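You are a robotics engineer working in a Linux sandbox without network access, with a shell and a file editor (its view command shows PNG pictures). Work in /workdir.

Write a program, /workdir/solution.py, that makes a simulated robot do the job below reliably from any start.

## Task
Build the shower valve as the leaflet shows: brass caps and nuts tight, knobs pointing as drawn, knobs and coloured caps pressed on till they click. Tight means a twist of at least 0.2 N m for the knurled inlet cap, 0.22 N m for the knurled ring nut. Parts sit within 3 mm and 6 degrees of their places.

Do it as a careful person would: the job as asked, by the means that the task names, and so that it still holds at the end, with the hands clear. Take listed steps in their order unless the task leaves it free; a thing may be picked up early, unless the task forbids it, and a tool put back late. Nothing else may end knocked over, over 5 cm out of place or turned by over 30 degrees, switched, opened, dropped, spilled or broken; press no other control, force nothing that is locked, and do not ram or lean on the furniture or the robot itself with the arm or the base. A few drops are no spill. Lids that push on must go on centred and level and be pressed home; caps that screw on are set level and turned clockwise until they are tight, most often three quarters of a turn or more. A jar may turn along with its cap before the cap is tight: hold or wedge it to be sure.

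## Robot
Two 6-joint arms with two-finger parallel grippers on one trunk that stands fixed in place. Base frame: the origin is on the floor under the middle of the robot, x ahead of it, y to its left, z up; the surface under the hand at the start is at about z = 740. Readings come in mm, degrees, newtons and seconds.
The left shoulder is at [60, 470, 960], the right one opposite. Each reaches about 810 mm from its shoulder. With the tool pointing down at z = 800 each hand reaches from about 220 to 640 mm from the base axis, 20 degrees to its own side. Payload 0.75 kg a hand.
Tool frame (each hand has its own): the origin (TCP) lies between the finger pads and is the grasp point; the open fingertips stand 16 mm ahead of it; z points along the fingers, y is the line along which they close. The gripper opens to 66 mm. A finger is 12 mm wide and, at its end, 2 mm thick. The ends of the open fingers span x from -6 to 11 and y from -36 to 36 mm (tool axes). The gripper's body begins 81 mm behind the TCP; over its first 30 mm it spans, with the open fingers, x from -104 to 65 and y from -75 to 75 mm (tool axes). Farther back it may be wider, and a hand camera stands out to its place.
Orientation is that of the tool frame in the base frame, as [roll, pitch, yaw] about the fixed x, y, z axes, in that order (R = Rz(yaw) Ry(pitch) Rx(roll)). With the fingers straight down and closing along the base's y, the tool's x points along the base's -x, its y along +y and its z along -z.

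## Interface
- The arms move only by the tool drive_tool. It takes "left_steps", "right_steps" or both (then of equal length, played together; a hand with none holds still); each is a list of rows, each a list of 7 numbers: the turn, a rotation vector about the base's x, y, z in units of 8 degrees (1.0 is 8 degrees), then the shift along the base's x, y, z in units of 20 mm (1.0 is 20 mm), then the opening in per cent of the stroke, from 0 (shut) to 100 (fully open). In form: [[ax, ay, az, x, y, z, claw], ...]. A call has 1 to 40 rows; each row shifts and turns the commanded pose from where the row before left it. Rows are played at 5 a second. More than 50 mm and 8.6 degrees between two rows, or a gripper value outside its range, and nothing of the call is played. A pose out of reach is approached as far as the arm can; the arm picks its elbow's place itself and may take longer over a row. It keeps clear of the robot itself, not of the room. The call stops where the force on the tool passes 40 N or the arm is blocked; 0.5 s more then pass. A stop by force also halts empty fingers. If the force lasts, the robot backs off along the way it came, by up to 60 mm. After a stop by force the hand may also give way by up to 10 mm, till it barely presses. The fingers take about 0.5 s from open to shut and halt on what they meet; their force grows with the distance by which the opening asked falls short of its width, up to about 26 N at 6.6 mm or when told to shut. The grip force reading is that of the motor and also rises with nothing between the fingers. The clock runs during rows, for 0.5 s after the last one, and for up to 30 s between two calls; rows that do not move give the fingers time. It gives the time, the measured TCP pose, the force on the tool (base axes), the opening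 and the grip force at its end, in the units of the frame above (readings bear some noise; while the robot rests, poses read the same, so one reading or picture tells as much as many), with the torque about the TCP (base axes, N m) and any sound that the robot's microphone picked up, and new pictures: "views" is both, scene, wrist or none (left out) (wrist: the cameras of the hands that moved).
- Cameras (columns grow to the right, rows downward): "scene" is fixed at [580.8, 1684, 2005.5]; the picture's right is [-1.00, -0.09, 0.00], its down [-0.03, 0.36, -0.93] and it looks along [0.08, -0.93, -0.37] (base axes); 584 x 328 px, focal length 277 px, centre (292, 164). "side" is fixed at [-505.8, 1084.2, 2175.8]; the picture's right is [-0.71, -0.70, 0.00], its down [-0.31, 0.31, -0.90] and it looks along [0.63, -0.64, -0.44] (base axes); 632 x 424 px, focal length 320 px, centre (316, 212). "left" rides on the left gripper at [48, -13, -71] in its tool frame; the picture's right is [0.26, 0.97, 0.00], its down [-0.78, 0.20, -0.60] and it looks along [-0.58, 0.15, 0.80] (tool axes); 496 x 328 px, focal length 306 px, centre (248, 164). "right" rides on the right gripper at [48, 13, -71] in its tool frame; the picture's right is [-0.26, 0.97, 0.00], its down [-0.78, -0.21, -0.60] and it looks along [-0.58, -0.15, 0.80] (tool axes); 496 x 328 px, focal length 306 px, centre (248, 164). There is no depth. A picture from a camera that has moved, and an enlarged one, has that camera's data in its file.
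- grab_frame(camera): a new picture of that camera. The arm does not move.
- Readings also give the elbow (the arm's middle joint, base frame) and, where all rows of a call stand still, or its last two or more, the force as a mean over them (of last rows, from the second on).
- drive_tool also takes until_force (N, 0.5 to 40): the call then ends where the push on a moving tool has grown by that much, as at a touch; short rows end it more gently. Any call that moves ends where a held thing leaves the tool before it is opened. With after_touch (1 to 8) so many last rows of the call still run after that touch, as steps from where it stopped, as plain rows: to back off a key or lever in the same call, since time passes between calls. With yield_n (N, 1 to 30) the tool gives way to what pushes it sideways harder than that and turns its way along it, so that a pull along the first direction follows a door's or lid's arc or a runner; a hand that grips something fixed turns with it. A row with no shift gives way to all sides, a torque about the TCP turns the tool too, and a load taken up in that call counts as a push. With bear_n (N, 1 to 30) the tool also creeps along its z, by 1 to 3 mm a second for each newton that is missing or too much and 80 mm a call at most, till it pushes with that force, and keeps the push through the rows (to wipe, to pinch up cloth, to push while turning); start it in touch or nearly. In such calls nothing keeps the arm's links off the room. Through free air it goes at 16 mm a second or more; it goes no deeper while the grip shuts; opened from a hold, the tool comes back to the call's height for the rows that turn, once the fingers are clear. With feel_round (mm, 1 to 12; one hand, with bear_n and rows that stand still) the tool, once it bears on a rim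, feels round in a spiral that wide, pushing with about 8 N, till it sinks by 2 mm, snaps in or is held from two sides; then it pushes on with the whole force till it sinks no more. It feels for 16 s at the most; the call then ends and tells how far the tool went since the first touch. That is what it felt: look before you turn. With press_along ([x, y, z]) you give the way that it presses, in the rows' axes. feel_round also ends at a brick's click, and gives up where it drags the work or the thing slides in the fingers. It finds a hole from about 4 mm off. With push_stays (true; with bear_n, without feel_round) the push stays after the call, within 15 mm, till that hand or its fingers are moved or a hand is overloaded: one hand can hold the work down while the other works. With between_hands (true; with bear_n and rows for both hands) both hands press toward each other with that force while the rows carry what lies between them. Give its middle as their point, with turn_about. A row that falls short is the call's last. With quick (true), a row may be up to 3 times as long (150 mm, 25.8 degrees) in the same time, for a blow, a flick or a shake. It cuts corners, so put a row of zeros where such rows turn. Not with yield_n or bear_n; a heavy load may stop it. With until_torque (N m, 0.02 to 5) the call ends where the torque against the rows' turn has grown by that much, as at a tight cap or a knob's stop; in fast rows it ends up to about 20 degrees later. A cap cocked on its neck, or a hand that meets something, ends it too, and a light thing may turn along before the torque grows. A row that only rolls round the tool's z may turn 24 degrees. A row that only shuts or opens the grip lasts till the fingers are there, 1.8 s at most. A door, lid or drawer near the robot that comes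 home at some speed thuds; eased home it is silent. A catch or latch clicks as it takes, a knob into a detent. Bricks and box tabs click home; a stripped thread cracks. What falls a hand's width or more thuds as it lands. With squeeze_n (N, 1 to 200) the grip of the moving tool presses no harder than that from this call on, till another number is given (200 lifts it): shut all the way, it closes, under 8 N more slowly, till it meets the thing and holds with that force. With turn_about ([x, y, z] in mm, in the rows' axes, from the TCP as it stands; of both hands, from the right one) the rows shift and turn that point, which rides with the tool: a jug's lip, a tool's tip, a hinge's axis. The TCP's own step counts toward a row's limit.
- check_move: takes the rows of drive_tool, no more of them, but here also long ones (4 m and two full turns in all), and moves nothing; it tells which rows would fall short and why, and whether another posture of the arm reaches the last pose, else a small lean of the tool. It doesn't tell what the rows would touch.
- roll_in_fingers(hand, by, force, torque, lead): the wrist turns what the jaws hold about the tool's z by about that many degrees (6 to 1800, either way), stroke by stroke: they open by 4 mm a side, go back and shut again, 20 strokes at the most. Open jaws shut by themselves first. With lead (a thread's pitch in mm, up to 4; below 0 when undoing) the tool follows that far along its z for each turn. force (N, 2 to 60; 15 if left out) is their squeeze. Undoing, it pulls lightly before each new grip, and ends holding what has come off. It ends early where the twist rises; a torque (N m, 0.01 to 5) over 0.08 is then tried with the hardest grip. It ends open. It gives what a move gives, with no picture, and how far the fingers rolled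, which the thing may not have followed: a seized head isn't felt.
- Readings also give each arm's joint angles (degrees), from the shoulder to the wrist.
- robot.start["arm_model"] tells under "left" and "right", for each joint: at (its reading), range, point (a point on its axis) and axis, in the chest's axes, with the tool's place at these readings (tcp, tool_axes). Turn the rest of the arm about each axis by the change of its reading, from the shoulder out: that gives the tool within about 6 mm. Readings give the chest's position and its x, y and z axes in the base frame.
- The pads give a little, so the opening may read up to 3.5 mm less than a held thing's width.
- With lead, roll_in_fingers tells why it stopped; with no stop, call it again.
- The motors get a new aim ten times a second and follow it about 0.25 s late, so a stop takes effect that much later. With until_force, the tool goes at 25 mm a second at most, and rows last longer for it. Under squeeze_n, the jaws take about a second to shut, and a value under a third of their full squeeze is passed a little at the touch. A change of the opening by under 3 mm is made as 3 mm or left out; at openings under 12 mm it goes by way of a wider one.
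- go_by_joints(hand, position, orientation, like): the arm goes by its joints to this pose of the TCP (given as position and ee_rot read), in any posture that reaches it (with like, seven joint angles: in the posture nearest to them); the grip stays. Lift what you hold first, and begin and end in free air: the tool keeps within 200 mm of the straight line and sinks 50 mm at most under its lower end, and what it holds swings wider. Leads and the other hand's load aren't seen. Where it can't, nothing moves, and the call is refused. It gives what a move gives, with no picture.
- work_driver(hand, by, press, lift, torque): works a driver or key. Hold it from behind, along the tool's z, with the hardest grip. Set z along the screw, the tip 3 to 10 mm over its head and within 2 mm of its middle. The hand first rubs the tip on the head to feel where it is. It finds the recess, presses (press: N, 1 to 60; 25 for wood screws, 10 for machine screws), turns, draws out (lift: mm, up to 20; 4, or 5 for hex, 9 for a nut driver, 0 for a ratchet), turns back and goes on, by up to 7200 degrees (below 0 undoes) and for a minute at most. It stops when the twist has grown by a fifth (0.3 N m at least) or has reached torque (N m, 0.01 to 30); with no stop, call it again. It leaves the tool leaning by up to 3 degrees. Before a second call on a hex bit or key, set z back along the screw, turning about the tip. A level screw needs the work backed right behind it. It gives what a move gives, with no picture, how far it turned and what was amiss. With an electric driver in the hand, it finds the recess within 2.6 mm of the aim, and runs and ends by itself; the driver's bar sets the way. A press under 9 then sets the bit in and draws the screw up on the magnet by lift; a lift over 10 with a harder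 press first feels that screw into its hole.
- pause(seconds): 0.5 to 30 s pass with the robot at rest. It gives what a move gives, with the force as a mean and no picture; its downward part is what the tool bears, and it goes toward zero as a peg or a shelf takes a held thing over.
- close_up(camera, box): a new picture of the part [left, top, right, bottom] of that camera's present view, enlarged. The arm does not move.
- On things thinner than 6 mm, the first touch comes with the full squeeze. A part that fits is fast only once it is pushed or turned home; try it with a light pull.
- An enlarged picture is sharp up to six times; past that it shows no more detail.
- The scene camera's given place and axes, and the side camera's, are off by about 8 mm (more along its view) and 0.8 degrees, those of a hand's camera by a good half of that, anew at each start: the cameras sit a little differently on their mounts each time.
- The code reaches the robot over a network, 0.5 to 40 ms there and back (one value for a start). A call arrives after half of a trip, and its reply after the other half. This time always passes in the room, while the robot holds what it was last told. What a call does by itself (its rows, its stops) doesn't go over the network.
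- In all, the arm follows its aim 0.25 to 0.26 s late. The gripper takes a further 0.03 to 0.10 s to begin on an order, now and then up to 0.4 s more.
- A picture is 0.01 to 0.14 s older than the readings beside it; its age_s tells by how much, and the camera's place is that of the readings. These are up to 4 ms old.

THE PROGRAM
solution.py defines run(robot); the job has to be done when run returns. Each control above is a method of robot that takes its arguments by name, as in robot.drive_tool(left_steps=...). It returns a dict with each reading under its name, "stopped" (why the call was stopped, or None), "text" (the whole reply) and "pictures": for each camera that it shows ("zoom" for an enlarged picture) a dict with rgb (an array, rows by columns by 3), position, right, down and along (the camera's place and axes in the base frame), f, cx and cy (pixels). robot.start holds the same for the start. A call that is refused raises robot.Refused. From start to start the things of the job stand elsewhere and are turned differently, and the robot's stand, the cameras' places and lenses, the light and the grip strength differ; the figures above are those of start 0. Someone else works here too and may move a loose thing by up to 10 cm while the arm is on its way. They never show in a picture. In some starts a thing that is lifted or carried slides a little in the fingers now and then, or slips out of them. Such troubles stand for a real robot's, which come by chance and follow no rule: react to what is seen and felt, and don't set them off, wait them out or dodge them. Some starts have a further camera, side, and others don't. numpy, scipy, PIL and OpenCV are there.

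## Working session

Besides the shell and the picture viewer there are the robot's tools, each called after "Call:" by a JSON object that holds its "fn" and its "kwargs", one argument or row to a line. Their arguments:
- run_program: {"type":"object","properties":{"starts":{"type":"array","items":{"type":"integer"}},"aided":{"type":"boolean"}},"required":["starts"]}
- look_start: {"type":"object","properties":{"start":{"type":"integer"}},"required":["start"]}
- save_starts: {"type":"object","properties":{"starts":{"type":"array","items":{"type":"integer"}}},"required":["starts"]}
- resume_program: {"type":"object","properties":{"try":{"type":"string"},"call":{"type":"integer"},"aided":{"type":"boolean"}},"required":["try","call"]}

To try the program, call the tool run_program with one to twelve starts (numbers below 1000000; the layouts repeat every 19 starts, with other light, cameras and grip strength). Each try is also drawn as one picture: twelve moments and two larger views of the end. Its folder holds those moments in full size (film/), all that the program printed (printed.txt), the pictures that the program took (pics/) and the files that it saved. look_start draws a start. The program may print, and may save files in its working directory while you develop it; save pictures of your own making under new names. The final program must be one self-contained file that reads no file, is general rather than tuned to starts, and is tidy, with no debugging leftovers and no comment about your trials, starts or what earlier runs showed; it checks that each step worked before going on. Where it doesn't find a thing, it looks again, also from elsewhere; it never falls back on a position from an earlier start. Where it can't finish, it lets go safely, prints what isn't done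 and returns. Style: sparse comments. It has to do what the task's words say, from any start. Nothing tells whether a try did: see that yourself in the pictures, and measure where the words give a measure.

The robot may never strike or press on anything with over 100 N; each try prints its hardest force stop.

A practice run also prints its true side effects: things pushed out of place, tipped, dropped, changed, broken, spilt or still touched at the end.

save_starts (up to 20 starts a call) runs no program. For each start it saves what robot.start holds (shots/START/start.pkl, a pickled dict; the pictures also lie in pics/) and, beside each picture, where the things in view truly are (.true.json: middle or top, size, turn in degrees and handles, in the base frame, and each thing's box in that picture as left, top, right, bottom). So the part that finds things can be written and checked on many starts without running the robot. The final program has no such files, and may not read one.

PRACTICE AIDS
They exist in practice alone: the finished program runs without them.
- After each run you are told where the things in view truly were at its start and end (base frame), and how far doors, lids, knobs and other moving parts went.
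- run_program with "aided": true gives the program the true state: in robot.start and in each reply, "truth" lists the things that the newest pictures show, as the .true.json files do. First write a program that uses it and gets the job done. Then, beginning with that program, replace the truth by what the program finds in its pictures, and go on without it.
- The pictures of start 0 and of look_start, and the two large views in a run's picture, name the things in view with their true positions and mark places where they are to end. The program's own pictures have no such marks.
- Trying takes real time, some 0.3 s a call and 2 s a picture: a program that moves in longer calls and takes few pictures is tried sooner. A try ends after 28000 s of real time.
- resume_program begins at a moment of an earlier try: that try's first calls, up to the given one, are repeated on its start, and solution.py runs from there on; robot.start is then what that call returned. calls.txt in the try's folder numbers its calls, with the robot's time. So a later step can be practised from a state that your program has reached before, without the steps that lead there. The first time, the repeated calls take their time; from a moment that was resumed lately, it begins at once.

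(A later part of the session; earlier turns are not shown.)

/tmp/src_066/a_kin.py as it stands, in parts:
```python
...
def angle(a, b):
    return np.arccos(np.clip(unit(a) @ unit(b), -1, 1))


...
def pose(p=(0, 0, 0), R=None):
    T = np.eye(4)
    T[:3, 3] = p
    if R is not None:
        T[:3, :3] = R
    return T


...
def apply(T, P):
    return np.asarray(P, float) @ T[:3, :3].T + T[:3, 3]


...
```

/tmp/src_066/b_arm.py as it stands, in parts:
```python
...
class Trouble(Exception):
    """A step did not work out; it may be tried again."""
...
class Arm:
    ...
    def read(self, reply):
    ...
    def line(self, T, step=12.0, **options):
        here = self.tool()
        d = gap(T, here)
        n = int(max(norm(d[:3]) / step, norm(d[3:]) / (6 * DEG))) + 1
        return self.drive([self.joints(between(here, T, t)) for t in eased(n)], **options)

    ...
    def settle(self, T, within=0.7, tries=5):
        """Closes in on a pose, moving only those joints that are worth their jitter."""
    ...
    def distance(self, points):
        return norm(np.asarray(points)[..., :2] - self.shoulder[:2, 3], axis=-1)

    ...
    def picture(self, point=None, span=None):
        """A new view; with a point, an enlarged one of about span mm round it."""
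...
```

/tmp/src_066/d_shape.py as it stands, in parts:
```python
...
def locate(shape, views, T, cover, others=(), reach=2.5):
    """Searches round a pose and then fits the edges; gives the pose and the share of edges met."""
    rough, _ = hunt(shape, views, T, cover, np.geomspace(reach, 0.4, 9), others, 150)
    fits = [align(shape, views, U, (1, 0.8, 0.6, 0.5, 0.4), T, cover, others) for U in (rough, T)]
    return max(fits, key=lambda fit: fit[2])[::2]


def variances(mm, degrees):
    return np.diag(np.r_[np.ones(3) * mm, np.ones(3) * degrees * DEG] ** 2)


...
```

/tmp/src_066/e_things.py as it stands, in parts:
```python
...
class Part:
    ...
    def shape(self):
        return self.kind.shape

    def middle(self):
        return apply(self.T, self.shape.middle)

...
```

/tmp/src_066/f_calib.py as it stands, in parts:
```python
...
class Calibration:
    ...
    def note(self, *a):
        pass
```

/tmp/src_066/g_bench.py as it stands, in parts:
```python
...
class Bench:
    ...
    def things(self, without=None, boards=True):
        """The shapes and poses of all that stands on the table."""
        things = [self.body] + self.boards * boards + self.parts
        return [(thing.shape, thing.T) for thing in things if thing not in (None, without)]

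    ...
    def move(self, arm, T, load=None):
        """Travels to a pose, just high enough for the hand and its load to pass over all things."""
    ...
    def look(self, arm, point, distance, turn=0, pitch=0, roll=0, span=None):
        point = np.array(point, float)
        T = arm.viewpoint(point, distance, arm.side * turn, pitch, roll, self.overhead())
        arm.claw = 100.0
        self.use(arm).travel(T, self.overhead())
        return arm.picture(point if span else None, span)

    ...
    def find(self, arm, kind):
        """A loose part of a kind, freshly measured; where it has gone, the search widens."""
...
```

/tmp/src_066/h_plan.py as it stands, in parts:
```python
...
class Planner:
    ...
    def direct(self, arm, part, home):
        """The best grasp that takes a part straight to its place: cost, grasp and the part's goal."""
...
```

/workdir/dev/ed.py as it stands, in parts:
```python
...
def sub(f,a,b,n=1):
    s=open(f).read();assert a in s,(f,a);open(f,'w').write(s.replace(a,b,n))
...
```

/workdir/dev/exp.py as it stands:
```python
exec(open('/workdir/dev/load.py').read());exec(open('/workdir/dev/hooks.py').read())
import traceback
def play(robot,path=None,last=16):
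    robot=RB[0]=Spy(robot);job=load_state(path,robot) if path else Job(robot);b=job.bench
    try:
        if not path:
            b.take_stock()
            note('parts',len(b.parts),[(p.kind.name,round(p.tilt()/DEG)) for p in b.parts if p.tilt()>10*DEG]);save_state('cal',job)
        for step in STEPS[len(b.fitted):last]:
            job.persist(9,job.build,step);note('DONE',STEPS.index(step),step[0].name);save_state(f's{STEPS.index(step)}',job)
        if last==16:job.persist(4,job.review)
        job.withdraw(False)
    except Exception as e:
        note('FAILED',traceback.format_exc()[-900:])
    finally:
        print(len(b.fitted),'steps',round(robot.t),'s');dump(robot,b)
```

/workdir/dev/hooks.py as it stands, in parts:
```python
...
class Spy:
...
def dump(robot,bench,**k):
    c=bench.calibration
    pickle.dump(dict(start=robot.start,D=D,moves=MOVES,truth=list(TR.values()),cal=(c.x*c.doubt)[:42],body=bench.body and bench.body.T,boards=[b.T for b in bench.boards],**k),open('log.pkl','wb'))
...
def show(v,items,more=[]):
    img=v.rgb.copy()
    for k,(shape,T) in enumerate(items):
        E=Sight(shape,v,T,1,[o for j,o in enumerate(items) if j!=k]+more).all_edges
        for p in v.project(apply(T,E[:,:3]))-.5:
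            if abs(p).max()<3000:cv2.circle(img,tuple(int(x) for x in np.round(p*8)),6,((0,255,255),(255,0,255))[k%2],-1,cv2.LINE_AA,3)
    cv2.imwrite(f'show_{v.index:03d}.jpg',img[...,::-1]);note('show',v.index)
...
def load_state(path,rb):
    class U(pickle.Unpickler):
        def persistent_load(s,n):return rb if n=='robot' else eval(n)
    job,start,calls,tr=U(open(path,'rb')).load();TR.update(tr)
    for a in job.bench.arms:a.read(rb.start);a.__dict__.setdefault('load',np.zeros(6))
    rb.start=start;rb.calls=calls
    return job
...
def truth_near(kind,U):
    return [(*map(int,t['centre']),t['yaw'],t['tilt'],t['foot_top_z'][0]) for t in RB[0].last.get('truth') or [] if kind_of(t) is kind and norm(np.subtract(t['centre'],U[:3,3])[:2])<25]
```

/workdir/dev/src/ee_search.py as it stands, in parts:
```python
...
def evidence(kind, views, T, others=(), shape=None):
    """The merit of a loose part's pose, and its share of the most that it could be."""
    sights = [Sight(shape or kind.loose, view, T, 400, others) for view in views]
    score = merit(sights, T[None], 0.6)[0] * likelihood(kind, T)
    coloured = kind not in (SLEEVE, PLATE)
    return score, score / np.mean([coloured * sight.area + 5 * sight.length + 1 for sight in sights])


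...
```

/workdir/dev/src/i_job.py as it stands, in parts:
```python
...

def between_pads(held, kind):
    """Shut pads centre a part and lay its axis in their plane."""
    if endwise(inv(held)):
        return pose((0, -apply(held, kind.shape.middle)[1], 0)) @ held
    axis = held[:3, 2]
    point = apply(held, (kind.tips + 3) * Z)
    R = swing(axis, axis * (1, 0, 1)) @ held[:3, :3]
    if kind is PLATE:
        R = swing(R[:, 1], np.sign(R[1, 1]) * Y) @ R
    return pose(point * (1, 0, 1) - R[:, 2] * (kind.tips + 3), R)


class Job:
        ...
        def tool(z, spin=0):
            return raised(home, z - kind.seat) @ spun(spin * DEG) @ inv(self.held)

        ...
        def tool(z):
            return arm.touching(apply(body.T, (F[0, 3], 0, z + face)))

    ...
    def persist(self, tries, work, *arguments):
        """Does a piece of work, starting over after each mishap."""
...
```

Call:
{"fn": "resume_program", "kwargs": {
  "try": "066_start209",
  "call": 921,
  "aided": true
}}

```text
start 209: the program ran to its end; ended at 1295 s after 2 calls; force stops 0; side effects: sv board b is still touched; sv plate is still touched; picture: runs/067_start209/film.png
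truly, at the start (base frame, mm): shower valve body middle [539.0, 18.0, 770.0], turned -92.0 degrees; check valve insert middle [612.0, 268.0, 760.0], turned -110.0 degrees; chrome sleeve middle [545.0, -147.0, 768.0], turned -163.0 degrees; check valve insert middle [347.0, 249.0, 760.0], turned 55.0 degrees; chrome sleeve middle [495.0, -403.0, 770.0], turned -62.0 degrees; thermostat cartridge middle [494.0, 434.0, 780.0], turned -14.0 degrees; flow cartridge middle [569.0, 376.0, 780.0], turned -69.0 degrees; stop ring middle [586.0, 438.0, 753.0], turned 95.0 degrees; cover plate middle [573.0, -285.0, 760.0], turned -90.0 degrees; knurled inlet cap middle [627.0, 192.0, 754.0], turned -141.0 degrees; knurled inlet cap middle [551.0, 187.0, 756.0], turned 146.0 degrees; knurled ring nut middle [463.0, 189.0, 753.0], turned -31.0 degrees; knurled ring nut middle [375.0, 443.0, 756.0], turned 85.0 degrees; lever knob middle [386.0, -305.0, 764.0], turned -125.0 degrees; valve trim board middle [483.0, -286.0, 748.0], turned -90.0 degrees; valve parts board middle [480.0, 325.0, 744.0], turned -90.0 degrees
truly, at the end (base frame, mm): shower valve body middle [375.0, -18.0, 770.0], turned -81.0 degrees; check valve insert middle [355.0, 82.0, 778.0], turned -114.0 degrees; chrome sleeve middle [376.0, -57.0, 797.0], turned -156.0 degrees; check valve insert middle [386.0, -120.0, 778.0], turned 65.0 degrees; thermostat cartridge middle [365.0, 18.0, 807.0], turned -83.0 degrees; flow cartridge middle [377.0, -57.0, 807.0], turned -82.0 degrees; stop ring middle [364.0, 19.0, 823.0], turned 72.0 degrees; cover plate middle [554.0, -285.0, 779.0], turned -90.0 degrees; knurled inlet cap middle [386.0, -120.0, 782.0], turned -20.0 degrees; knurled inlet cap middle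 [355.0, 82.0, 782.0], turned 145.0 degrees; knurled ring nut middle [376.0, -57.0, 800.0], turned -24.0 degrees; knurled ring nut middle [365.0, 19.0, 800.0], turned 46.0 degrees; temperature knob middle [503.0, -255.0, 764.0], turned -99.0 degrees; lever knob middle [388.0, -304.0, 764.0], turned -125.0 degrees; valve trim board middle [489.0, -285.0, 748.0], turned -90.0 degrees; cable board middle [765.0, -380.0, 744.0], turned -90.0 degrees
t: 1289.7
left_position: [214.3, 254.1, 900.1]
left_ee_rot: [-177.7, 24.1, 127.6]
left_force: [-0.1, -0.1, -0.2]
left_mean force: [0.3, 0.01, -0.19]
left_torque: [0.0, 0.0, 0.01]
left_gripper_width: 65.9
left_finger_force: 0.1
left_joint angles: [52.9, -22.1, 0.0, 148.5, 4.3, 29.6, -3.4]
left_elbow: [25.1, 516.0, 1260.0]
right_position: [573.7, -282.8, 768.1]
right_ee_rot: [178.3, 3.0, -89.9]
right_force: [2.4, 1.1, -2.3]
right_mean force: [2.35, 0.94, -1.99]
right_torque: [-0.08, 0.11, 0.02]
right_gripper_width: 58.5
right_finger_force: 1.0
right_joint angles: [18.8, 53.2, 0.0, 61.3, 3.6, 66.2, -72.9]
right_elbow: [321.0, -381.1, 1091.9]
right joints allow a turn about the tool's z of: [240
    1289.7 [573.7, -282.8, 768.1] [178.3, 3.0, -89.9] [2.4, 1.1, -2.3] [-0.08, 0.11, 0.02] 58.5 1.0 None None
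       {'name': 'cover plate', 'centre': [549.0, -285.0, 778.0], 'size': [156.0, 60.0, 8.0], 'yaw': -90.0, 'tilt': 90, 'foot_top_z': [748.0, 808.0]}
       {'name': 'valve trim board', 'centre': [485.0, -285.0, 748.0], 'size': [250.0, 270.0, 16.0], 'yaw': -90.0, 'tilt': 0, 'foot_top_z': [740.0, 756.0]}
    None None None None None None None None None
       {'name': 'cover plate', 'centre': [549.0, -285.0, 778.0], 'size': [156.0, 60.0, 8.0], 'yaw': -90.0, 'tilt': 90, 'foot_top_z': [748.0, 808.0]}
       {'name': 'valve trim board', 'centre': [485.0, -285.0, 748.0], 'size': [250.0, 270.0, 16.0], 'yaw': -90.0, 'tilt': 0, 'foot_top_z': [740.0, 756.0]}
    1295.3 [574.6, -282.8, 769.0] [178.8, 3.0, -89.8] [4.3, 1.8, -4.9] [-0.04, 0.14, 0.03] 48.2 25.6 None None
       {'name': 'cover plate', 'centre': [554.0, -285.0, 779.0], 'size': [156.0, 60.0, 8.0], 'yaw': -90.0, 'tilt': 90, 'foot_top_z': [749.0, 809.0]}
       {'name': 'valve trim board', 'centre': [489.0, -285.0, 748.0], 'size': [250.0, 270.0, 16.0], 'yaw': -90.0, 'tilt': 0, 'foot_top_z': [740.0, 756.0]}
t: 1295.3
left_position: [214.3, 254.1, 900.2]
left_ee_rot: [-177.7, 24.1, 127.6]
left_force: [0.2, -0.2, -1.0]
left_mean force: [0.16, -0.2, -0.2]
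left_torque: [-0.01, 0.02, 0.0]
left_gripper_width: 65.9
left_finger_force: 0.0
left_joint angles: [52.9, -22.1, 0.0, 148.5, 4.3, 29.6, -3.4]
left_elbow
```

```bash
cd /workdir/dev; cat > t_209.py <<'E'
def brief(r):
    print('   ', r.get('t'), r.get('right_position'), r.get('right_ee_rot'), r.get('right_force'), r.get('right_torque'), r.get('right_gripper_width'), r.get('right_finger_force'), r.get('stopped'), r.get('heard'))
    for t in r.get('truth') or []:
        if 'plate' in t['name'] or 'trim' in t['name']:
            print('      ', [v for k, v in t.items() if k in ('name', 'centre', 'yaw', 'tilt', 'foot_top_z')])
def run(robot):
    s = robot.start
    brief(s)
    robot.grab_frame(camera='right')
    r = robot.drive_tool(right_steps=[[0, 0, 0, 0, 0, 0, 58.5 / 0.66]], squeeze_n=200, views='wrist')
    brief(r)
E
cp t_209.py ../solution.py
```

```text
(no output)
```

Call:
{"fn": "resume_program", "kwargs": {
  "try": "066_start209",
  "call": 920,
  "aided": true
}}

```text
start 209: the program ran to its end; ended at 1290 s after 2 calls; force stops 0; side effects: sv plate is still touched; picture: runs/068_start209/film.png
truly, at the start (base frame, mm): shower valve body middle [539.0, 18.0, 770.0], turned -92.0 degrees; check valve insert middle [612.0, 268.0, 760.0], turned -110.0 degrees; chrome sleeve middle [545.0, -147.0, 768.0], turned -163.0 degrees; check valve insert middle [347.0, 249.0, 760.0], turned 55.0 degrees; chrome sleeve middle [495.0, -403.0, 770.0], turned -62.0 degrees; thermostat cartridge middle [494.0, 434.0, 780.0], turned -14.0 degrees; flow cartridge middle [569.0, 376.0, 780.0], turned -69.0 degrees; stop ring middle [586.0, 438.0, 753.0], turned 95.0 degrees; cover plate middle [573.0, -285.0, 760.0], turned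 -90.0 degrees; knurled inlet cap middle [627.0, 192.0, 754.0], turned -141.0 degrees; knurled inlet cap middle [551.0, 187.0, 756.0], turned 146.0 degrees; knurled ring nut middle [463.0, 189.0, 753.0], turned -31.0 degrees; knurled ring nut middle [375.0, 443.0, 756.0], turned 85.0 degrees; lever knob middle [386.0, -305.0, 764.0], turned -125.0 degrees; valve trim board middle [483.0, -286.0, 748.0], turned -90.0 degrees; valve parts board middle [480.0, 325.0, 744.0], turned -90.0 degrees
truly, at the end (base frame, mm): shower valve body middle [375.0, -18.0, 770.0], turned -81.0 degrees; check valve insert middle [355.0, 82.0, 778.0], turned -114.0 degrees; chrome sleeve middle [376.0, -57.0, 797.0], turned -156.0 degrees; check valve insert middle [386.0, -120.0, 778.0], turned 65.0 degrees; thermostat cartridge middle [365.0, 18.0, 807.0], turned -83.0 degrees; flow cartridge middle [377.0, -57.0, 807.0], turned -82.0 degrees; stop ring middle [364.0, 19.0, 823.0], turned 72.0 degrees; cover plate middle [549.0, -285.0, 778.0], turned -90.0 degrees; knurled inlet cap middle [386.0, -120.0, 782.0], turned -20.0 degrees; knurled inlet cap middle [355.0, 82.0, 782.0], turned 145.0 degrees; knurled ring nut middle [376.0, -57.0, 800.0], turned -24.0 degrees; knurled ring nut middle [365.0, 19.0, 800.0], turned 46.0 degrees; temperature knob middle [502.0, -255.0, 764.0], turned -99.0 degrees; lever knob middle [388.0, -305.0, 764.0], turned -125.0 degrees; valve trim board middle [485.0, -285.0, 748.0], turned -90.0 degrees; cable board middle [765.0, -380.0, 744.0], turned -90.0 degrees
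    1289.0 [573.5, -283.0, 767.5] [178.2, 2.8, -89.8] [2.2, 0.6, -1.6] [-0.06, 0.08, 0.03] 66.0 0.0 None None
       ['cover plate', [545.0, -285.0, 778.0], -90.0, 90, [748.0, 808.0]]
       ['valve trim board', [483.0, -286.0, 748.0], -90.0, 0, [740.0, 756.0]]
    1290.0 [573.8, -282.7, 768.0] [178.3, 3.0, -89.7] [2.6, 1.5, -2.8] [-0.03, 0.09, 0.0] 58.5 1.4 None None
       ['cover plate', [549.0, -285.0, 778.0], -90.0, 90, [748.0, 808.0]]
       ['valve trim board', [485.0, -285.0, 748.0], -90.0, 0, [740.0, 756.0]]
```

```bash
cd /workdir/dev; cat > t_209.py <<'E'
def brief(r):
    print('   ', r.get('t'), r.get('right_position'), r.get('right_ee_rot'), r.get('right_force'), r.get('right_gripper_width'), r.get('stopped'), r.get('heard'))
    for t in r.get('truth') or []:
        if 'plate' in t['name']:
            print('      ', [v for k, v in t.items() if k in ('name', 'centre', 'yaw', 'tilt', 'foot_top_z')])
def run(robot):
    brief(robot.start)
    robot.grab_frame(camera='right')
    brief(robot.drive_tool(right_steps=[[0, 0, 0, 0, 0, 0.2, 100.0]] * 5, views='wrist'))
E
cp t_209.py ../solution.py
```

```text
(no output)
```

Call:
{"fn": "resume_program", "kwargs": {
  "try": "066_start209",
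  "call": 915,
  "aided": true
}}

```text
start 209: the program ran to its end; ended at 1286 s after 2 calls; force stops 0; side effects: none; picture: runs/069_start209/film.png
truly, at the start (base frame, mm): shower valve body middle [539.0, 18.0, 770.0], turned -92.0 degrees; check valve insert middle [612.0, 268.0, 760.0], turned -110.0 degrees; chrome sleeve middle [545.0, -147.0, 768.0], turned -163.0 degrees; check valve insert middle [347.0, 249.0, 760.0], turned 55.0 degrees; chrome sleeve middle [495.0, -403.0, 770.0], turned -62.0 degrees; thermostat cartridge middle [494.0, 434.0, 780.0], turned -14.0 degrees; flow cartridge middle [569.0, 376.0, 780.0], turned -69.0 degrees; stop ring middle [586.0, 438.0, 753.0], turned 95.0 degrees; cover plate middle [573.0, -285.0, 760.0], turned -90.0 degrees; knurled inlet cap middle [627.0, 192.0, 754.0], turned -141.0 degrees; knurled inlet cap middle [551.0, 187.0, 756.0], turned 146.0 degrees; knurled ring nut middle [463.0, 189.0, 753.0], turned -31.0 degrees; knurled ring nut middle [375.0, 443.0, 756.0], turned 85.0 degrees; lever knob middle [386.0, -305.0, 764.0], turned -125.0 degrees; valve trim board middle [483.0, -286.0, 748.0], turned -90.0 degrees; valve parts board middle [480.0, 325.0, 744.0], turned -90.0 degrees
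truly, at the end (base frame, mm): shower valve body middle [375.0, -18.0, 770.0], turned -81.0 degrees; check valve insert middle [355.0, 82.0, 778.0], turned -114.0 degrees; chrome sleeve middle [376.0, -57.0, 797.0], turned -156.0 degrees; check valve insert middle [386.0, -120.0, 778.0], turned 65.0 degrees; thermostat cartridge middle [365.0, 18.0, 807.0], turned -83.0 degrees; flow cartridge middle [377.0, -57.0, 807.0], turned -82.0 degrees; stop ring middle [364.0, 19.0, 823.0], turned 72.0 degrees; cover plate middle [572.0, -285.0, 760.0], turned -89.0 degrees; knurled inlet cap middle [386.0, -120.0, 782.0], turned -20.0 degrees; knurled inlet cap middle [355.0, 82.0, 782.0], turned 145.0 degrees; knurled ring nut middle [376.0, -57.0, 800.0], turned -24.0 degrees; knurled ring nut middle [365.0, 19.0, 800.0], turned 46.0 degrees; temperature knob middle [500.0, -255.0, 764.0], turned -99.0 degrees; lever knob middle [386.0, -305.0, 764.0], turned -125.0 degrees; index cap middle [493.0, -308.0, 755.0], turned -152.0 degrees; valve trim board middle [483.0, -286.0, 748.0], turned -90.0 degrees
    1284.7 [575.4, -281.9, 779.0] [178.9, 2.9, -89.1] [-2.6, -1.5, 7.0] 66.0 None None
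       ['cover plate', [571.0, -285.0, 764.0], -90.0, 12, [754.0, 774.0]]
    1286.3 [570.6, -283.7, 778.9] [177.5, 2.4, -89.2] [-0.5, -0.4, -0.7] 66.0 None None
       ['cover plate', [572.0, -285.0, 760.0], -89.0, 0, [756.0, 764.0]]
```

```bash
cd /workdir/dev; cat t_moved.py; grep -n "STATE s10\|STATE s11" ../runs/036_start*/log.txt; ls ../runs/036_start117
```

```text
exec(open('/workdir/dev/exp.py').read())
def run(robot):
    robot=RB[0]=Spy(robot);job=load_state('/workdir/runs/036_start117/state_s10.pkl',robot);b=job.bench;arm=b.arms[1]
    rng=np.random.default_rng(1)
    try:
        job.fetch(arm,PLATE_STEP)
        for trial in range(5):
            part=job.carried;old=part.T.copy();things=b.things(None,False);lifted=[(s,raised(T,30)) for s,T in things]
            for k in range(3000):
                a=rng.uniform(0,6.28);r=rng.uniform(25,100)
                goal=pose(old[:3,3]+(r*np.cos(a),r*np.sin(a),0),rot(rng.uniform(-25,25)*DEG*Z)@flat(old)[:3,:3])
                goal[2,3]=756
                ends=apply(goal,np.array([(x,y,0) for x in(-78,78) for y in(-30,30)]))
                on=sum(b.floor(p)>TABLE for p in ends)
                if (on==4)==(trial%2==0) and ends[:,0].max()<b.front()+300 and ends[:,0].min()>b.front()-5 and clearance(PLATE.shape.points[::9]+30*Z,goal[None],lifted)[0]>14 and job.planner.costs(arm,[goal@inv(job.held)],66,b.things())[0]<6:break
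            note('TRIAL',trial,k,on,goal[:3,3],heading(goal[:,0])/DEG)
            job.carry(arm,raised(goal,20));arm.line(raised(goal,-2)@inv(job.held),4,touching=True);job.let_go(arm)
            part.T=old;b.parts.append(part)
            job.persist(4,job.fetch,arm,PLATE_STEP)
        place=pose(PLATE.seat*Z)
        job.measure(arm,PLATE,job.put_on(arm,place))
    except Exception:
        note('FAILED',traceback.format_exc()[-900:])
    dump(robot,b)
../runs/036_start111/log.txt:340:[1028 t1351] STATE s10 call 1028
../runs/036_start111/log.txt:361:[1058 t1397] STATE s11 call 1058
../runs/036_start112/log.txt:304:[871 t1195] STATE s10 call 871
../runs/036_start112/log.txt:325:[903 t1237] STATE s11 call 903
../runs/036_start113/log.txt:345:[947 t1308] STATE s10 call 947
../runs/036_start113/log.txt:366:[976 t1355] STATE s11 call 976
../runs/036_start117/log.txt:304:[814 t1162] STATE s10 call 814
../runs/036_start117/log.txt:325:[843 t1200] STATE s11 call 843
../runs/036_start119/log.txt:365:[1017 t1399] STATE s10 call 1017
../runs/036_start119/log.txt:401:[1069 t1480] STATE s11 call 1069
../runs/036_start120/log.txt:380:[1050 t1477] STATE s10 call 1050
../runs/036_start120/log.txt:401:[1080 t1519] STATE s11 call 1080
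../runs/036_start121/log.txt:360:[933 t1313] STATE s10 call 933
../runs/036_start121/log.txt:381:[962 t1354] STATE s11 call 962
../runs/036_start124/log.txt:376:[1054 t1451] STATE s10 call 1054
../runs/036_start124/log.txt:397:[1082 t1495] STATE s11 call 1082
calls.txt
film
film.png
log.pkl
log.txt
pics
printed.txt
show_033.jpg
show_034.jpg
show_035.jpg
show_036.jpg
show_037.jpg
show_038.jpg
show_039.jpg
show_040.jpg
show_041.jpg
show_042.jpg
show_043.jpg
show_044.jpg
show_045.jpg
show_046.jpg
show_047.jpg
show_048.jpg
show_049.jpg
show_050.jpg
show_051.jpg
show_052.jpg
show_053.jpg
show_054.jpg
show_055.jpg
show_056.jpg
show_057.jpg
show_058.jpg
show_059.jpg
show_060.jpg
show_061.jpg
show_062.jpg
show_063.jpg
show_064.jpg
show_065.jpg
show_066.jpg
show_067.jpg
show_068.jpg
show_069.jpg
show_070.jpg
show_071.jpg
show_072.jpg
show_073.jpg
show_074.jpg
show_075.jpg
show_076.jpg
show_077.jpg
show_078.jpg
show_079.jpg
show_080.jpg
show_081.jpg
show_082.jpg
show_083.jpg
show_084.jpg
show_085.jpg
show_086.jpg
show_087.jpg
show_088.jpg
show_089.jpg
show_090.jpg
show_091.jpg
show_092.jpg
show_093.jpg
show_094.jpg
show_095.jpg
show_096.jpg
show_097.jpg
show_098.jpg
show_099.jpg
show_100.jpg
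show_101.jpg
show_102.jpg
show_103.jpg
show_104.jpg
show_105.jpg
show_106.jpg
show_107.jpg
show_108.jpg
show_109.jpg
show_110.jpg
show_111.jpg
show_112.jpg
show_113.jpg
show_114.jpg
show_115.jpg
show_116.jpg
show_117.jpg
show_118.jpg
show_119.jpg
show_120.jpg
show_121.jpg
show_122.jpg
show_124.jpg
show_125.jpg
show_126.jpg
show_127.jpg
show_128.jpg
show_129.jpg
show_130.jpg
show_131.jpg
show_132.jpg
show_133.jpg
show_134.jpg
show_135.jpg
show_136.jpg
show_137.jpg
show_138.jpg
show_139.jpg
show_140.jpg
show_141.jpg
show_142.jpg
show_143.jpg
show_144.jpg
show_145.jpg
show_146.jpg
show_147.jpg
show_148.jpg
show_149.jpg
show_150.jpg
show_151.jpg
show_152.jpg
show_153.jpg
show_154.jpg
show_155.jpg
show_156.jpg
show_157.jpg
show_158.jpg
show_159.jpg
show_160.jpg
show_161.jpg
show_162.jpg
show_163.jpg
show_164.jpg
show_165.jpg
show_166.jpg
show_167.jpg
show_168.jpg
show_169.jpg
show_170.jpg
show_171.jpg
show_172.jpg
show_173.jpg
show_174.jpg
show_175.jpg
show_176.jpg
show_177.jpg
show_178.jpg
show_179.jpg
show_180.jpg
show_181.jpg
show_182.jpg
show_183.jpg
show_184.jpg
show_185.jpg
show_186.jpg
show_187.jpg
solution.py
state_cal.pkl
state_s0.pkl
state_s1.pkl
state_s10.pkl
state_s11.pkl
state_s12.pkl
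state_s13.pkl
state_s14.pkl
state_s15.pkl
state_s2.pkl
state_s3.pkl
state_s4.pkl
state_s5.pkl
state_s6.pkl
state_s7.pkl
state_s8.pkl
state_s9.pkl
```

```bash
cd /workdir/dev; cp /tmp/tidy_066.py ../solution.py; sed -n '/    def pick/,/    def carry/p' src/i_job.py; sed -n '/^def locate/,/^def /p;/^def hunt/,/^def /p;/^def merit/,/^def /p;/^def variances/,/^def /p' src/d_shape.py; grep -n "^def \|^class " src/d_shape.py
```

```text
    def pick(self, arm, part, grasp, lift=20):
        bench, kind = self.bench, part.kind
        depth = TIP - apply(inv(grasp), part.shape.points)[:, 2].min()
        before = part.T @ grasp @ pose(-(depth + 12) * Z)
        arm.claw = 100 * opening(kind, grasp) / STROKE
        bench.move(arm, before)
        view, others = arm.picture(part.middle(), 2 * part.shape.radius + 25), bench.things(part, False)
        cover = variances((1.5, 1.5, 0.5), (1, 1, 2 if kind.keyed else 0.01))
        T = locate(part.shape, [view], part.T, cover, others)[0]
        share = evidence(kind, [view], T, others)[1]
        note("pre", kind.name, gap(T, part.T) * K6, share)
        show(view, [(part.shape, T)])
        if share < 0.3:
            raise Trouble(f"the {kind.name} is no longer where it was")
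        part.T = T
        arm.line(T @ grasp @ pose(-5 * Z), 8)
        arm.settle(T @ grasp @ pose(-5 * Z), 1.2, 2)
        arm.line(T @ grasp, 4)
        arm.settle(T @ grasp, 0.8, 3)
        if abs(gap(T @ grasp, arm.tool())[2]) > 1.6:
            arm.line(T @ grasp, 4)
        if kind is PLATE:
            arm.grip(kind.width - 1.5)
            note("touch", arm.width, arm.squeeze)
        # A plate that the light touch misses has tipped, and a squeeze would flip it.
        tipped = kind is PLATE and arm.width < kind.width - 1 and arm.squeeze < 1
        gripped = not tipped and -5.5 < arm.grip(0) - thickness(kind, grasp) < 3
        held = inv(arm.tool()) @ T
        note("grip", arm.width, gap(held, inv(grasp)) * K6, arm.force)
        if not gripped or norm(gap(T @ grasp, arm.tool())[:3]) > 6:
            self.planner.failed.append(T @ grasp)
            arm.grip(opening(kind, grasp))
            arm.line(before)
            raise Trouble(f"the grip on the {kind.name} failed")
        self.carried, self.held = part, between_pads(held, kind)
        bench.parts.remove(part)
        arm.line(raised(arm.tool(), lift), 8)

    def carry(self, arm, T):
def merit(sights, poses, blur):
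    """Evidence for each pose, as an area in square millimetres a view."""
    total = 0
    for sight in sights:
        colour, edge = sight.score(poses, blur)
        total = total + colour * sight.area + edge * sight.length * 5
    return total / len(sights)


def nudged(T, d, pivot):
def hunt(shape, views, T, cover, blurs, others=(), n=160):
    """Cross-entropy search round a pose; cover is the covariance of the search."""
    rng = np.random.default_rng(0)
    leash, gone = np.linalg.inv(cover + 1e-10 * np.eye(6)), np.zeros(6)
    for i, blur in enumerate(blurs):
        if i % 3 == 0:
            sights = [Sight(shape, view, T, others=others) for view in views]
        d = rng.normal(size=(n, 6)) @ np.linalg.cholesky(cover + 1e-10 * np.eye(6)).T
        d[0] = 0
        pivot = apply(T, shape.middle)
        scores = merit(sights, nudged(T, d, pivot), blur)
        astray = np.maximum((((gone + d) @ leash) * (gone + d)).sum(1) - 16, 0)
        best = d[np.argsort(astray * 0.01 * sights[0].area - scores)[:n // 10]]
        gone = gone + best.mean(0)
        cover = 0.25 * cover + 0.75 * best.T @ best / len(best)
        T = nudged(T, best.mean(0)[None], pivot)[0]
    return T, scores.max()


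def edge_terms(view, edges, T, reach):
def locate(shape, views, T, cover, others=(), reach=2.5):
    """Searches round a pose and then fits the edges; gives the pose and the share of edges met."""
    rough, _ = hunt(shape, views, T, cover, np.geomspace(reach, 0.4, 9), others, 150)
    fits = [align(shape, views, U, (1, 0.8, 0.6, 0.5, 0.4), T, cover, others) for U in (rough, T)]
    return max(fits, key=lambda fit: fit[2])[::2]


def variances(mm, degrees):
def variances(mm, degrees):
    return np.diag(np.r_[np.ones(3) * mm, np.ones(3) * degrees * DEG] ** 2)


def grid(box, step):
5:def ring(x, y, z, r, n):
10:def stroke(a, b, spacing):
16:def frame(x, y, z):
21:def spread(n):
26:class Shape:
110:def thinned(weights, n):
116:class Sight:
169:def merit(sights, poses, blur):
178:def nudged(T, d, pivot):
186:def hunt(shape, views, T, cover, blurs, others=(), n=160):
205:def edge_terms(view, edges, T, reach):
224:def align(shape, views, T, reaches, prior, cover, others=()):
235:def locate(shape, views, T, cover, others=(), reach=2.5):
242:def variances(mm, degrees):
246:def grid(box, step):
251:def sweep(shape, views, box, step, yaws, z, blur, n=90):
263:def attitudes(tilts):
272:def lowest(shape, T):
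276:def best_spin(shape, views, T):
```

```bash
cd /workdir/dev; export OPENBLAS_NUM_THREADS=1; python - <<'E'
exec(open('/workdir/dev/ed.py').read())
sub('i_job.py','''    def pick(self, arm, part, grasp, lift=20):
''','''    def straddle(self, arm, T, grasp, others):
        """Eases the open fingers past the cover plate's edges; tells whether it still lies as it did."""
        depth = PLATE.height - apply(grasp, TIP * Z)[2]
        for over, within in ((6, 1.2), (2, 0.7), (-3, 1.0)):
            goal = T @ grasp @ pose(-(depth + over) * Z)
            arm.line(goal, 4)
            note("eased", over, (inv(goal) @ arm.tool())[:3, 3])
            arm.settle(goal, within, 4)
            note("settled", over, (inv(goal) @ arm.tool())[:3, 3])
        view = arm.picture(apply(T, PLATE.shape.middle), 2 * PLATE.shape.radius)
        fits = [locate(PLATE.shape, [view], T @ off, variances(1, (4, 1, 1)), others) for off in LEVERED]
        U = max(fits, key=lambda fit: fit[1])[0]
        note("straddle", [(round(angle(V[:3, 2], T[:3, 2]) / DEG), round(met, 2)) for V, met in fits], truth_near(PLATE, T))
        show(view, [(PLATE.shape, U)])
        return angle(U[:3, 2], T[:3, 2]) < 5 * DEG

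    def pick(self, arm, part, grasp, lift=20):
''')
sub('i_job.py','''        part.T = T
        arm.line(T @ grasp @ pose(-5 * Z), 8)
''','''        part.T = T
        if kind is PLATE and not self.straddle(arm, T, grasp, others):
            arm.line(before, 4)
            raise Trouble("a finger landed on the cover plate")
        arm.line(T @ grasp @ pose(-5 * Z), 8)
''')
sub('i_job.py','arm.squeeze < 1\n','arm.squeeze < 2.5\n')
sub('i_job.py','''

def between_pads''','''# A finger that comes down on its overhanging edge levers it up over the ends of the board's ribs.
LEVERED = [pose((0, 22 * np.sign(tilt), 0), rot(-tilt * DEG * X)) @ pose((0, -22 * np.sign(tilt), 0))
           for tilt in (0, 12, -12, 24, -24)]


def between_pads''')
E
cd /workdir/dev; sed -n 1,16p src/i_job.py; cat > t_straddle.py <<'E'
exec(open('/workdir/dev/exp.py').read())
def run(robot):
    robot=RB[0]=Spy(robot);job=load_state('/workdir/runs/036_start117/state_s10.pkl',robot);b=job.bench;arm=b.arms[1]
    rng=np.random.default_rng(1)
    try:
        for trial in range(26):
            if trial%1==0:part=b.find(arm,PLATE) if trial<1 or trial>15 else part
            if 0<trial<=15:b.look(arm,part.middle(),210,rng.choice([45,-35]),3)
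            _,grasp,goal=job.planner.direct(arm,part,b.body.T@pose(PLATE.seat*Z))
            depth=TIP-apply(inv(grasp),part.shape.points)[:,2].min()
            before=part.T@grasp@pose(-(depth+12)*Z);arm.claw=100.;b.move(arm,before)
            view,others=arm.picture(part.middle(),2*part.shape.radius+25),b.things(part,False)
            T=locate(part.shape,[view],part.T,variances((1.5,1.5,.5),(1,1,2)),others)[0];part.T=T
            off=0 if trial<15 else (3.5,-3.5,2.5,-2.5,2,-2,4.5,-4.5,3,-3,0)[trial-15]
            note('TRIAL',trial,off,'lean',angle(grasp[:3,2],-Z)/DEG,'reach',arm.distance(T[:3,3]),'share',evidence(PLATE,[view],T,others)[1])
            ok=job.straddle(arm,T,pose((0,off,0))@grasp,others)
            note('OK',ok)
            arm.line(before,4)
        job.persist(9,job.build,PLATE_STEP)
    except Exception:
        note('FAILED',traceback.format_exc()[-900:])
    dump(robot,b)
E
cp t_straddle.py ../solution.py; python -c "
exec(open('t_straddle.py').read());print(np.round([apply(L,[(0,30,8),(0,-30,8)])[:,2] for L in LEVERED],1))"; rm -f log.txt
```

```text
# ----------------------------------------------------------------- the job

PITCH = 1.5
# The cover plate lies on its pins, or hangs on the sleeves with one end or both.
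PERCHES = [pose(rise * Z, rot(tilt * DEG * Y))
           for rise, tilt in ((0, 0), (9, 7), (9, -7), (17, 13), (17, -13), (31, 0))]
# A finger that comes down on its overhanging edge levers it up over the ends of the board's ribs.
LEVERED = [pose((0, 22 * np.sign(tilt), 0), rot(-tilt * DEG * X)) @ pose((0, -22 * np.sign(tilt), 0))
           for tilt in (0, 12, -12, 24, -24)]


def between_pads(held, kind):
    """Shut pads centre a part and lay its axis in their plane."""
    if endwise(inv(held)):
        return pose((0, -apply(held, kind.shape.middle)[1], 0)) @ held
[[ 8.   8. ]
 [ 6.2 18.6]
 [18.6  6.2]
 [ 4.1 28.5]
 [28.5  4.1]]
```

Call:
{"fn": "resume_program", "kwargs": {
  "try": "036_start117",
  "call": 814,
  "aided": true
}}

```text
start 117: the program ran to its end; ended at 1688 s after 414 calls; force stops 0; side effects: none; picture: runs/070_start117/film.png
truly, at the start (base frame, mm): shower valve body middle [480.0, 37.0, 770.0], turned -82.0 degrees; check valve insert middle [593.0, 301.0, 760.0], turned 95.0 degrees; chrome sleeve middle [415.0, -397.0, 770.0], turned -163.0 degrees; check valve insert middle [476.0, 372.0, 760.0], turned 26.0 degrees; chrome sleeve middle [600.0, -171.0, 767.0], turned 7.0 degrees; thermostat cartridge middle [427.0, 355.0, 780.0], turned -95.0 degrees; flow cartridge middle [533.0, 292.0, 780.0], turned -101.0 degrees; cover plate middle [558.0, -302.0, 760.0], turned -95.0 degrees; knurled inlet cap middle [577.0, 231.0, 760.0], turned -166.0 degrees; knurled inlet cap middle [422.0, 203.0, 760.0], turned 145.0 degrees; knurled ring nut middle [395.0, 295.0, 756.0], turned 27.0 degrees; knurled ring nut middle [495.0, 453.0, 755.0], turned -101.0 degrees; temperature knob middle [476.0, -229.0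, 764.0], turned -124.0 degrees; lever knob middle [362.0, -292.0, 764.0], turned -16.0 degrees; index cap middle [336.0, -174.0, 749.0], turned 107.0 degrees; valve parts board middle [480.0, 325.0, 744.0], turned -90.0 degrees
truly, at the end (base frame, mm): shower valve body middle [417.0, -63.0, 770.0], turned -22.0 degrees; check valve insert middle [320.0, -29.0, 778.0], turned 150.0 degrees; chrome sleeve middle [379.0, -54.0, 797.0], turned -124.0 degrees; check valve insert middle [510.0, -105.0, 778.0], turned 62.0 degrees; chrome sleeve middle [450.0, -82.0, 797.0], turned 8.0 degrees; thermostat cartridge middle [380.0, -53.0, 807.0], turned -22.0 degrees; flow cartridge middle [450.0, -81.0, 807.0], turned -22.0 degrees; stop ring middle [380.0, -52.0, 823.0], turned -149.0 degrees; cover plate middle [414.0, -69.0, 792.0], turned -22.0 degrees; knurled inlet cap middle [320.0, -29.0, 782.0], turned -119.0 degrees; knurled inlet cap middle [510.0, -104.0, 782.0], turned 167.0 degrees; knurled ring nut middle [380.0, -53.0, 800.0], turned 83.0 degrees; knurled ring nut middle [450.0, -81.0, 800.0], turned -142.0 degrees; temperature knob middle [476.0, -229.0, 764.0], turned -124.0 degrees; lever knob middle [364.0, -291.0, 764.0], turned -14.0 degrees; index cap middle [336.0, -174.0, 749.0], turned 109.0 degrees
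```

```bash
cd /workdir/dev; L=$(ls -d ../runs/070*)/log.txt; python - $L <<'E'
import sys,re
out=''
for l in open(sys.argv[1]):
    l=re.sub(r'^\[\d+ t\d+\] ','',l.strip())
    if l.startswith('TRIAL'):out+='\n'+l[6:]+' | '
    elif l.startswith(('eased','settled')):
        v=[float(x) for x in re.findall(r'-?\d+\.?\d*(?:e-?\d+)?',l)];out+=f'{l[0]}{v[2]:.1f}/{v[3]:.1f} '
    elif l.startswith(('straddle','OK','FAILED','touch','grip','MEASURE','TROUBLE','STOP')):out+=' '+re.sub(r'np\.float\d+','',l)
print(out)
E
```

```text
0 0 lean 0.0 reach 517.4 share 0.63 | e-3.0/-2.2 s0.7/1.3 e0.3/-0.6 s0.3/-0.6 e-1.7/-2.4 s0.5/-0.3  straddle [(0, (0.52)), (11, (0.23)), (12, (0.21)), (23, (0.17)), (25, (0.23))] [(558, -302, 760, -95.0, 0, 756.0)] OK True
1 0 lean 0.0 reach 517.19 share 0.64 | e-0.3/-0.2 s-0.3/-0.2 e-0.1/-0.6 s0.1/1.4 e-1.1/-2.9 s-0.0/1.3  straddle [(0, (0.49)), (11, (0.27)), (13, (0.22)), (23, (0.17)), (25, (0.25))] [(558, -302, 760, -95.0, 0, 756.0)] OK True
2 0 lean 0.0 reach 517.25 share 0.64 | e-2.8/-2.3 s0.9/0.3 e1.1/-0.6 s-0.2/-0.4 e-1.3/-1.4 s0.5/0.5  straddle [(0, (0.52)), (12, (0.22)), (12, (0.18)), (23, (0.18)), (25, (0.24))] [(558, -302, 760, -95.0, 0, 756.0)] OK True
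3 0 lean 0.0 reach 517.09 share 0.64 | e-3.0/-1.5 s-0.7/-1.0 e-1.2/0.9 s1.6/1.6 e-2.1/-3.0 s0.0/-0.5  straddle [(0, (0.52)), (11, (0.26)), (13, (0.17)), (23, (0.19)), (25, (0.24))] [(558, -302, 760, -95.0, 0, 756.0)] OK True
4 0 lean 0.0 reach 517.23 share 0.64 | e-0.1/0.8 s-0.1/0.8 e-0.6/-0.3 s-0.6/-0.3 e-0.8/0.3 s-0.8/0.3  straddle [(0, (0.53)), (11, (0.23)), (12, (0.18)), (23, (0.2)), (25, (0.26))] [(558, -302, 760, -95.0, 0, 756.0)] OK True
5 0 lean 0.0 reach 517.42 share 0.63 | e0.6/1.0 s0.6/1.0 e-1.5/-1.8 s0.3/1.2 e0.2/0.9 s0.2/0.9  straddle [(0, (0.51)), (11, (0.23)), (13, (0.22)), (23, (0.18)), (25, (0.23))] [(558, -302, 760, -95.0, 0, 756.0)] OK True
6 0 lean 0.0 reach 517.31 share 0.63 | e-0.2/0.8 s-0.2/0.8 e-0.3/-0.1 s-0.3/-0.1 e-0.6/-0.1 s-0.6/-0.1  straddle [(0, (0.52)), (11, (0.23)), (13, (0.19)), (23, (0.21)), (25, (0.24))] [(558, -302, 760, -95.0, 0, 756.0)] OK True
7 0 lean 0.0 reach 517.34 share 0.63 | e-0.7/-0.0 s-0.7/-0.0 e-1.6/-1.6 s-0.4/0.8 e-1.2/-2.5 s-0.2/0.1  straddle [(0, (0.52)), (11, (0.23)), (12, (0.2)), (23, (0.18)), (25, (0.24))] [(558, -302, 760, -95.0, 0, 756.0)] OK True
8 0 lean 0.0 reach 517.35 share 0.64 | e-1.5/-2.1 s-1.6/0.4 e-1.5/-3.1 s0.1/-0.2 e-0.7/-0.5 s-0.7/-0.5  straddle [(0, (0.53)), (11, (0.26)), (13, (0.23)), (23, (0.22)), (25, (0.26))] [(558, -302, 760, -95.0, 0, 756.0)] OK True
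9 0 lean 0.0 reach 517.47 share 0.63 | e0.4/0.8 s0.4/0.8 e-0.0/-1.5 s-0.0/-1.0 e-0.3/0.2 s-0.3/0.2  straddle [(0, (0.51)), (11, (0.24)), (13, (0.21)), (23, (0.2)), (24, (0.22))] [(558, -302, 760, -95.0, 0, 756.0)] OK True
10 0 lean 0.0 reach 517.34 share 0.64 | e-1.6/-1.5 s-0.5/-1.6 e-0.9/-1.9 s0.4/0.1 e-0.6/-1.4 s-0.6/-1.4  straddle [(0, (0.53)), (11, (0.23)), (13, (0.2)), (25, (0.17)), (25, (0.25))] [(558, -302, 760, -95.0, 0, 756.0)] OK True
11 0 lean 0.0 reach 517.3 share 0.64 | e-1.3/-1.8 s-0.4/-0.7 e-1.9/-1.2 s-0.1/1.8 e-2.3/-2.3 s0.5/0.6  straddle [(0, (0.52)), (11, (0.28)), (12, (0.25)), (23, (0.18)), (25, (0.35))] [(558, -302, 760, -95.0, 0, 756.0)] OK True
12 0 lean 0.0 reach 517.16 share 0.65 | e-1.9/-0.5 s-1.0/-0.5 e-1.3/-1.1 s1.0/0.4 e-1.8/0.3 s0.2/1.2  straddle [(0, (0.51)), (11, (0.22)), (13, (0.21)), (23, (0.17)), (25, (0.23))] [(557, -302, 760, -95.0, 0, 756.0)] OK True
13 0 lean 0.0 reach 517.14 share 0.63 | e1.4/1.3 s0.4/0.9 e-0.7/-0.1 s-0.4/1.1 e0.0/-1.7 s0.0/-1.7  straddle [(0, (0.53)), (11, (0.22)), (13, (0.18)), (23, (0.19)), (25, (0.25))] [(557, -302, 760, -95.0, 0, 756.0)] OK True
14 0 lean 0.0 reach 516.91 share 0.66 | e-3.2/-1.8 s0.4/0.7 e-1.2/-2.2 s-0.0/0.7 e0.4/-0.0 s0.4/-0.0  straddle [(0, (0.51)), (11, (0.23)), (12, (0.19)), (23, (0.2)), (25, (0.24))] [(557, -302, 760, -95.0, 0, 756.0)] OK True
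15 3.5 lean 0.0 reach 517.08 share 0.63 | e0.3/0.1 s0.3/0.1 e-0.8/-1.2 s-0.1/-1.8 e-0.4/-0.2 s-0.4/-0.2  straddle [(0, (0.53)), (12, (0.28)), (12, (0.22)), (23, (0.19)), (25, (0.23))] [(558, -302, 760, -95.0, 0, 756.0)] OK True
16 -3.5 lean 0.0 reach 517.68 share 0.63 | e-1.4/-0.5 s-0.5/-1.0 e-0.5/0.5 s1.2/0.6 e-0.6/-1.9 s-0.4/-2.1  straddle [(2, (0.38)), (11, (0.4)), (12, (0.38)), (23, (0.23)), (25, (0.25))] [(559, -302, 763, -95.0, 8, 755.0)] OK False
17 2.5 lean 0.0 reach 518.54 share 0.61 | e1.3/2.6 s-0.2/-0.8 e-1.4/-0.6 s-0.1/0.3 e1.3/0.8 s0.3/0.7  straddle [(0, (0.52)), (11, (0.25)), (13, (0.28)), (24, (0.17)), (25, (0.28))] [(558, -302, 760, -95.0, 0, 756.0)] OK True
18 -2.5 lean 0.0 reach 518.04 share 0.62 | e-0.9/0.2 s0.0/1.7 e-0.6/-0.3 s-0.6/-0.1 e-0.9/-2.2 s0.5/-0.5  straddle [(0, (0.5)), (10, (0.28)), (12, (0.22)), (25, (0.14)), (25, (0.35))] [(558, -302, 760, -95.0, 0, 756.0)] OK True
19 2 lean 0.0 reach 516.48 share 0.6 | e-0.2/-1.6 s-0.2/-1.6 e-0.5/-1.1 s-0.1/0.4 e-0.5/-1.1 s-0.1/-1.0  straddle [(0, (0.53)), (11, (0.24)), (13, (0.22)), (24, (0.2)), (24, (0.25))] [(556, -302, 760, -95.0, 0, 756.0)] OK True
20 -2 lean 0.0 reach 516.56 share 0.61 | e-0.4/0.3 s-0.4/0.3 e0.2/0.1 s0.2/0.1 e-0.3/0.8 s-0.3/0.8  straddle [(0, (0.52)), (11, (0.21)), (12, (0.14)), (23, (0.15)), (25, (0.33))] [(556, -302, 760, -95.0, 0, 756.0)] OK True
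21 4.5 lean 0.0 reach 516.31 share 0.62 | e0.7/0.5 s0.7/0.5 e0.3/-1.0 s0.3/-1.0 e1.5/-0.3 s-0.0/0.2  straddle [(1, (0.27)), (12, (0.22)), (12, (0.33)), (22, (0.19)), (25, (0.37))] [(551, -302, 769, -95.0, 30, 751.0)] OK False
22 -4.5 lean 0.0 reach 515.24 share 0.63 | e-0.6/0.2 s-0.6/0.2 e0.8/0.2 s0.0/0.9 e-0.6/-3.0 s-1.6/-1.7  straddle [(2, (0.28)), (13, (0.62)), (12, (0.36)), (22, (0.24)), (24, (0.15))] [(557, -303, 765, -95.0, 14, 754.0)] OK False
23 3 lean 0.0 reach 515.48 share 0.63 | e1.7/2.4 s0.1/-1.8 e0.4/0.9 s-0.4/-0.3 e-1.2/-2.2 s-0.5/-0.8  straddle [(1, (0.18)), (10, (0.23)), (14, (0.46)), (23, (0.22)), (24, (0.26))] [(554, -302, 764, -95.0, 14, 753.0)] OK False
24 -3 lean 0.0 reach 516.0 share 0.63 | e-1.9/-2.3 s-0.0/-0.3 e-0.6/0.2 s-0.6/0.2 e-0.8/-0.5 s-0.8/-0.5  straddle [(0, (0.49)), (11, (0.24)), (13, (0.17)), (23, (0.16)), (25, (0.21))] [(556, -302, 760, -95.0, 0, 756.0)] OK True
25 0 lean 0.0 reach 514.76 share 0.64 | e-1.1/-0.7 s0.2/-0.4 e-0.6/-0.8 s-0.5/0.1 e1.7/1.3 s0.5/1.4  straddle [(0, (0.54)), (11, (0.22)), (13, (0.17)), (23, (0.17)), (25, (0.26))] [(555, -302, 760, -95.0, 0, 756.0)] OK Truee-1.0/-0.2 s-1.0/-0.2 e-0.1/-1.1 s0.2/-0.6 e0.2/-0.4 s0.2/-0.4  straddle [(0, (0.53)), (11, (0.24)), (13, (0.15)), (23, (0.18)), (25, (0.16))] [(555, -302, 760, -95.0, 0, 756.0)] touch 59.2 9.1 grip 58.6 [-0.51  0.68 -1.52 -0.05  0.08 -0.06] [0.7 0.6 5.7] MEASURE cover plate [-0.29 -1.98 47.95] 0.28 -0.5 0.53 [ 0.38  0.34 -0.2   0.67] [(414, -69, 792, -22.0, 0, 788.0)]
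```

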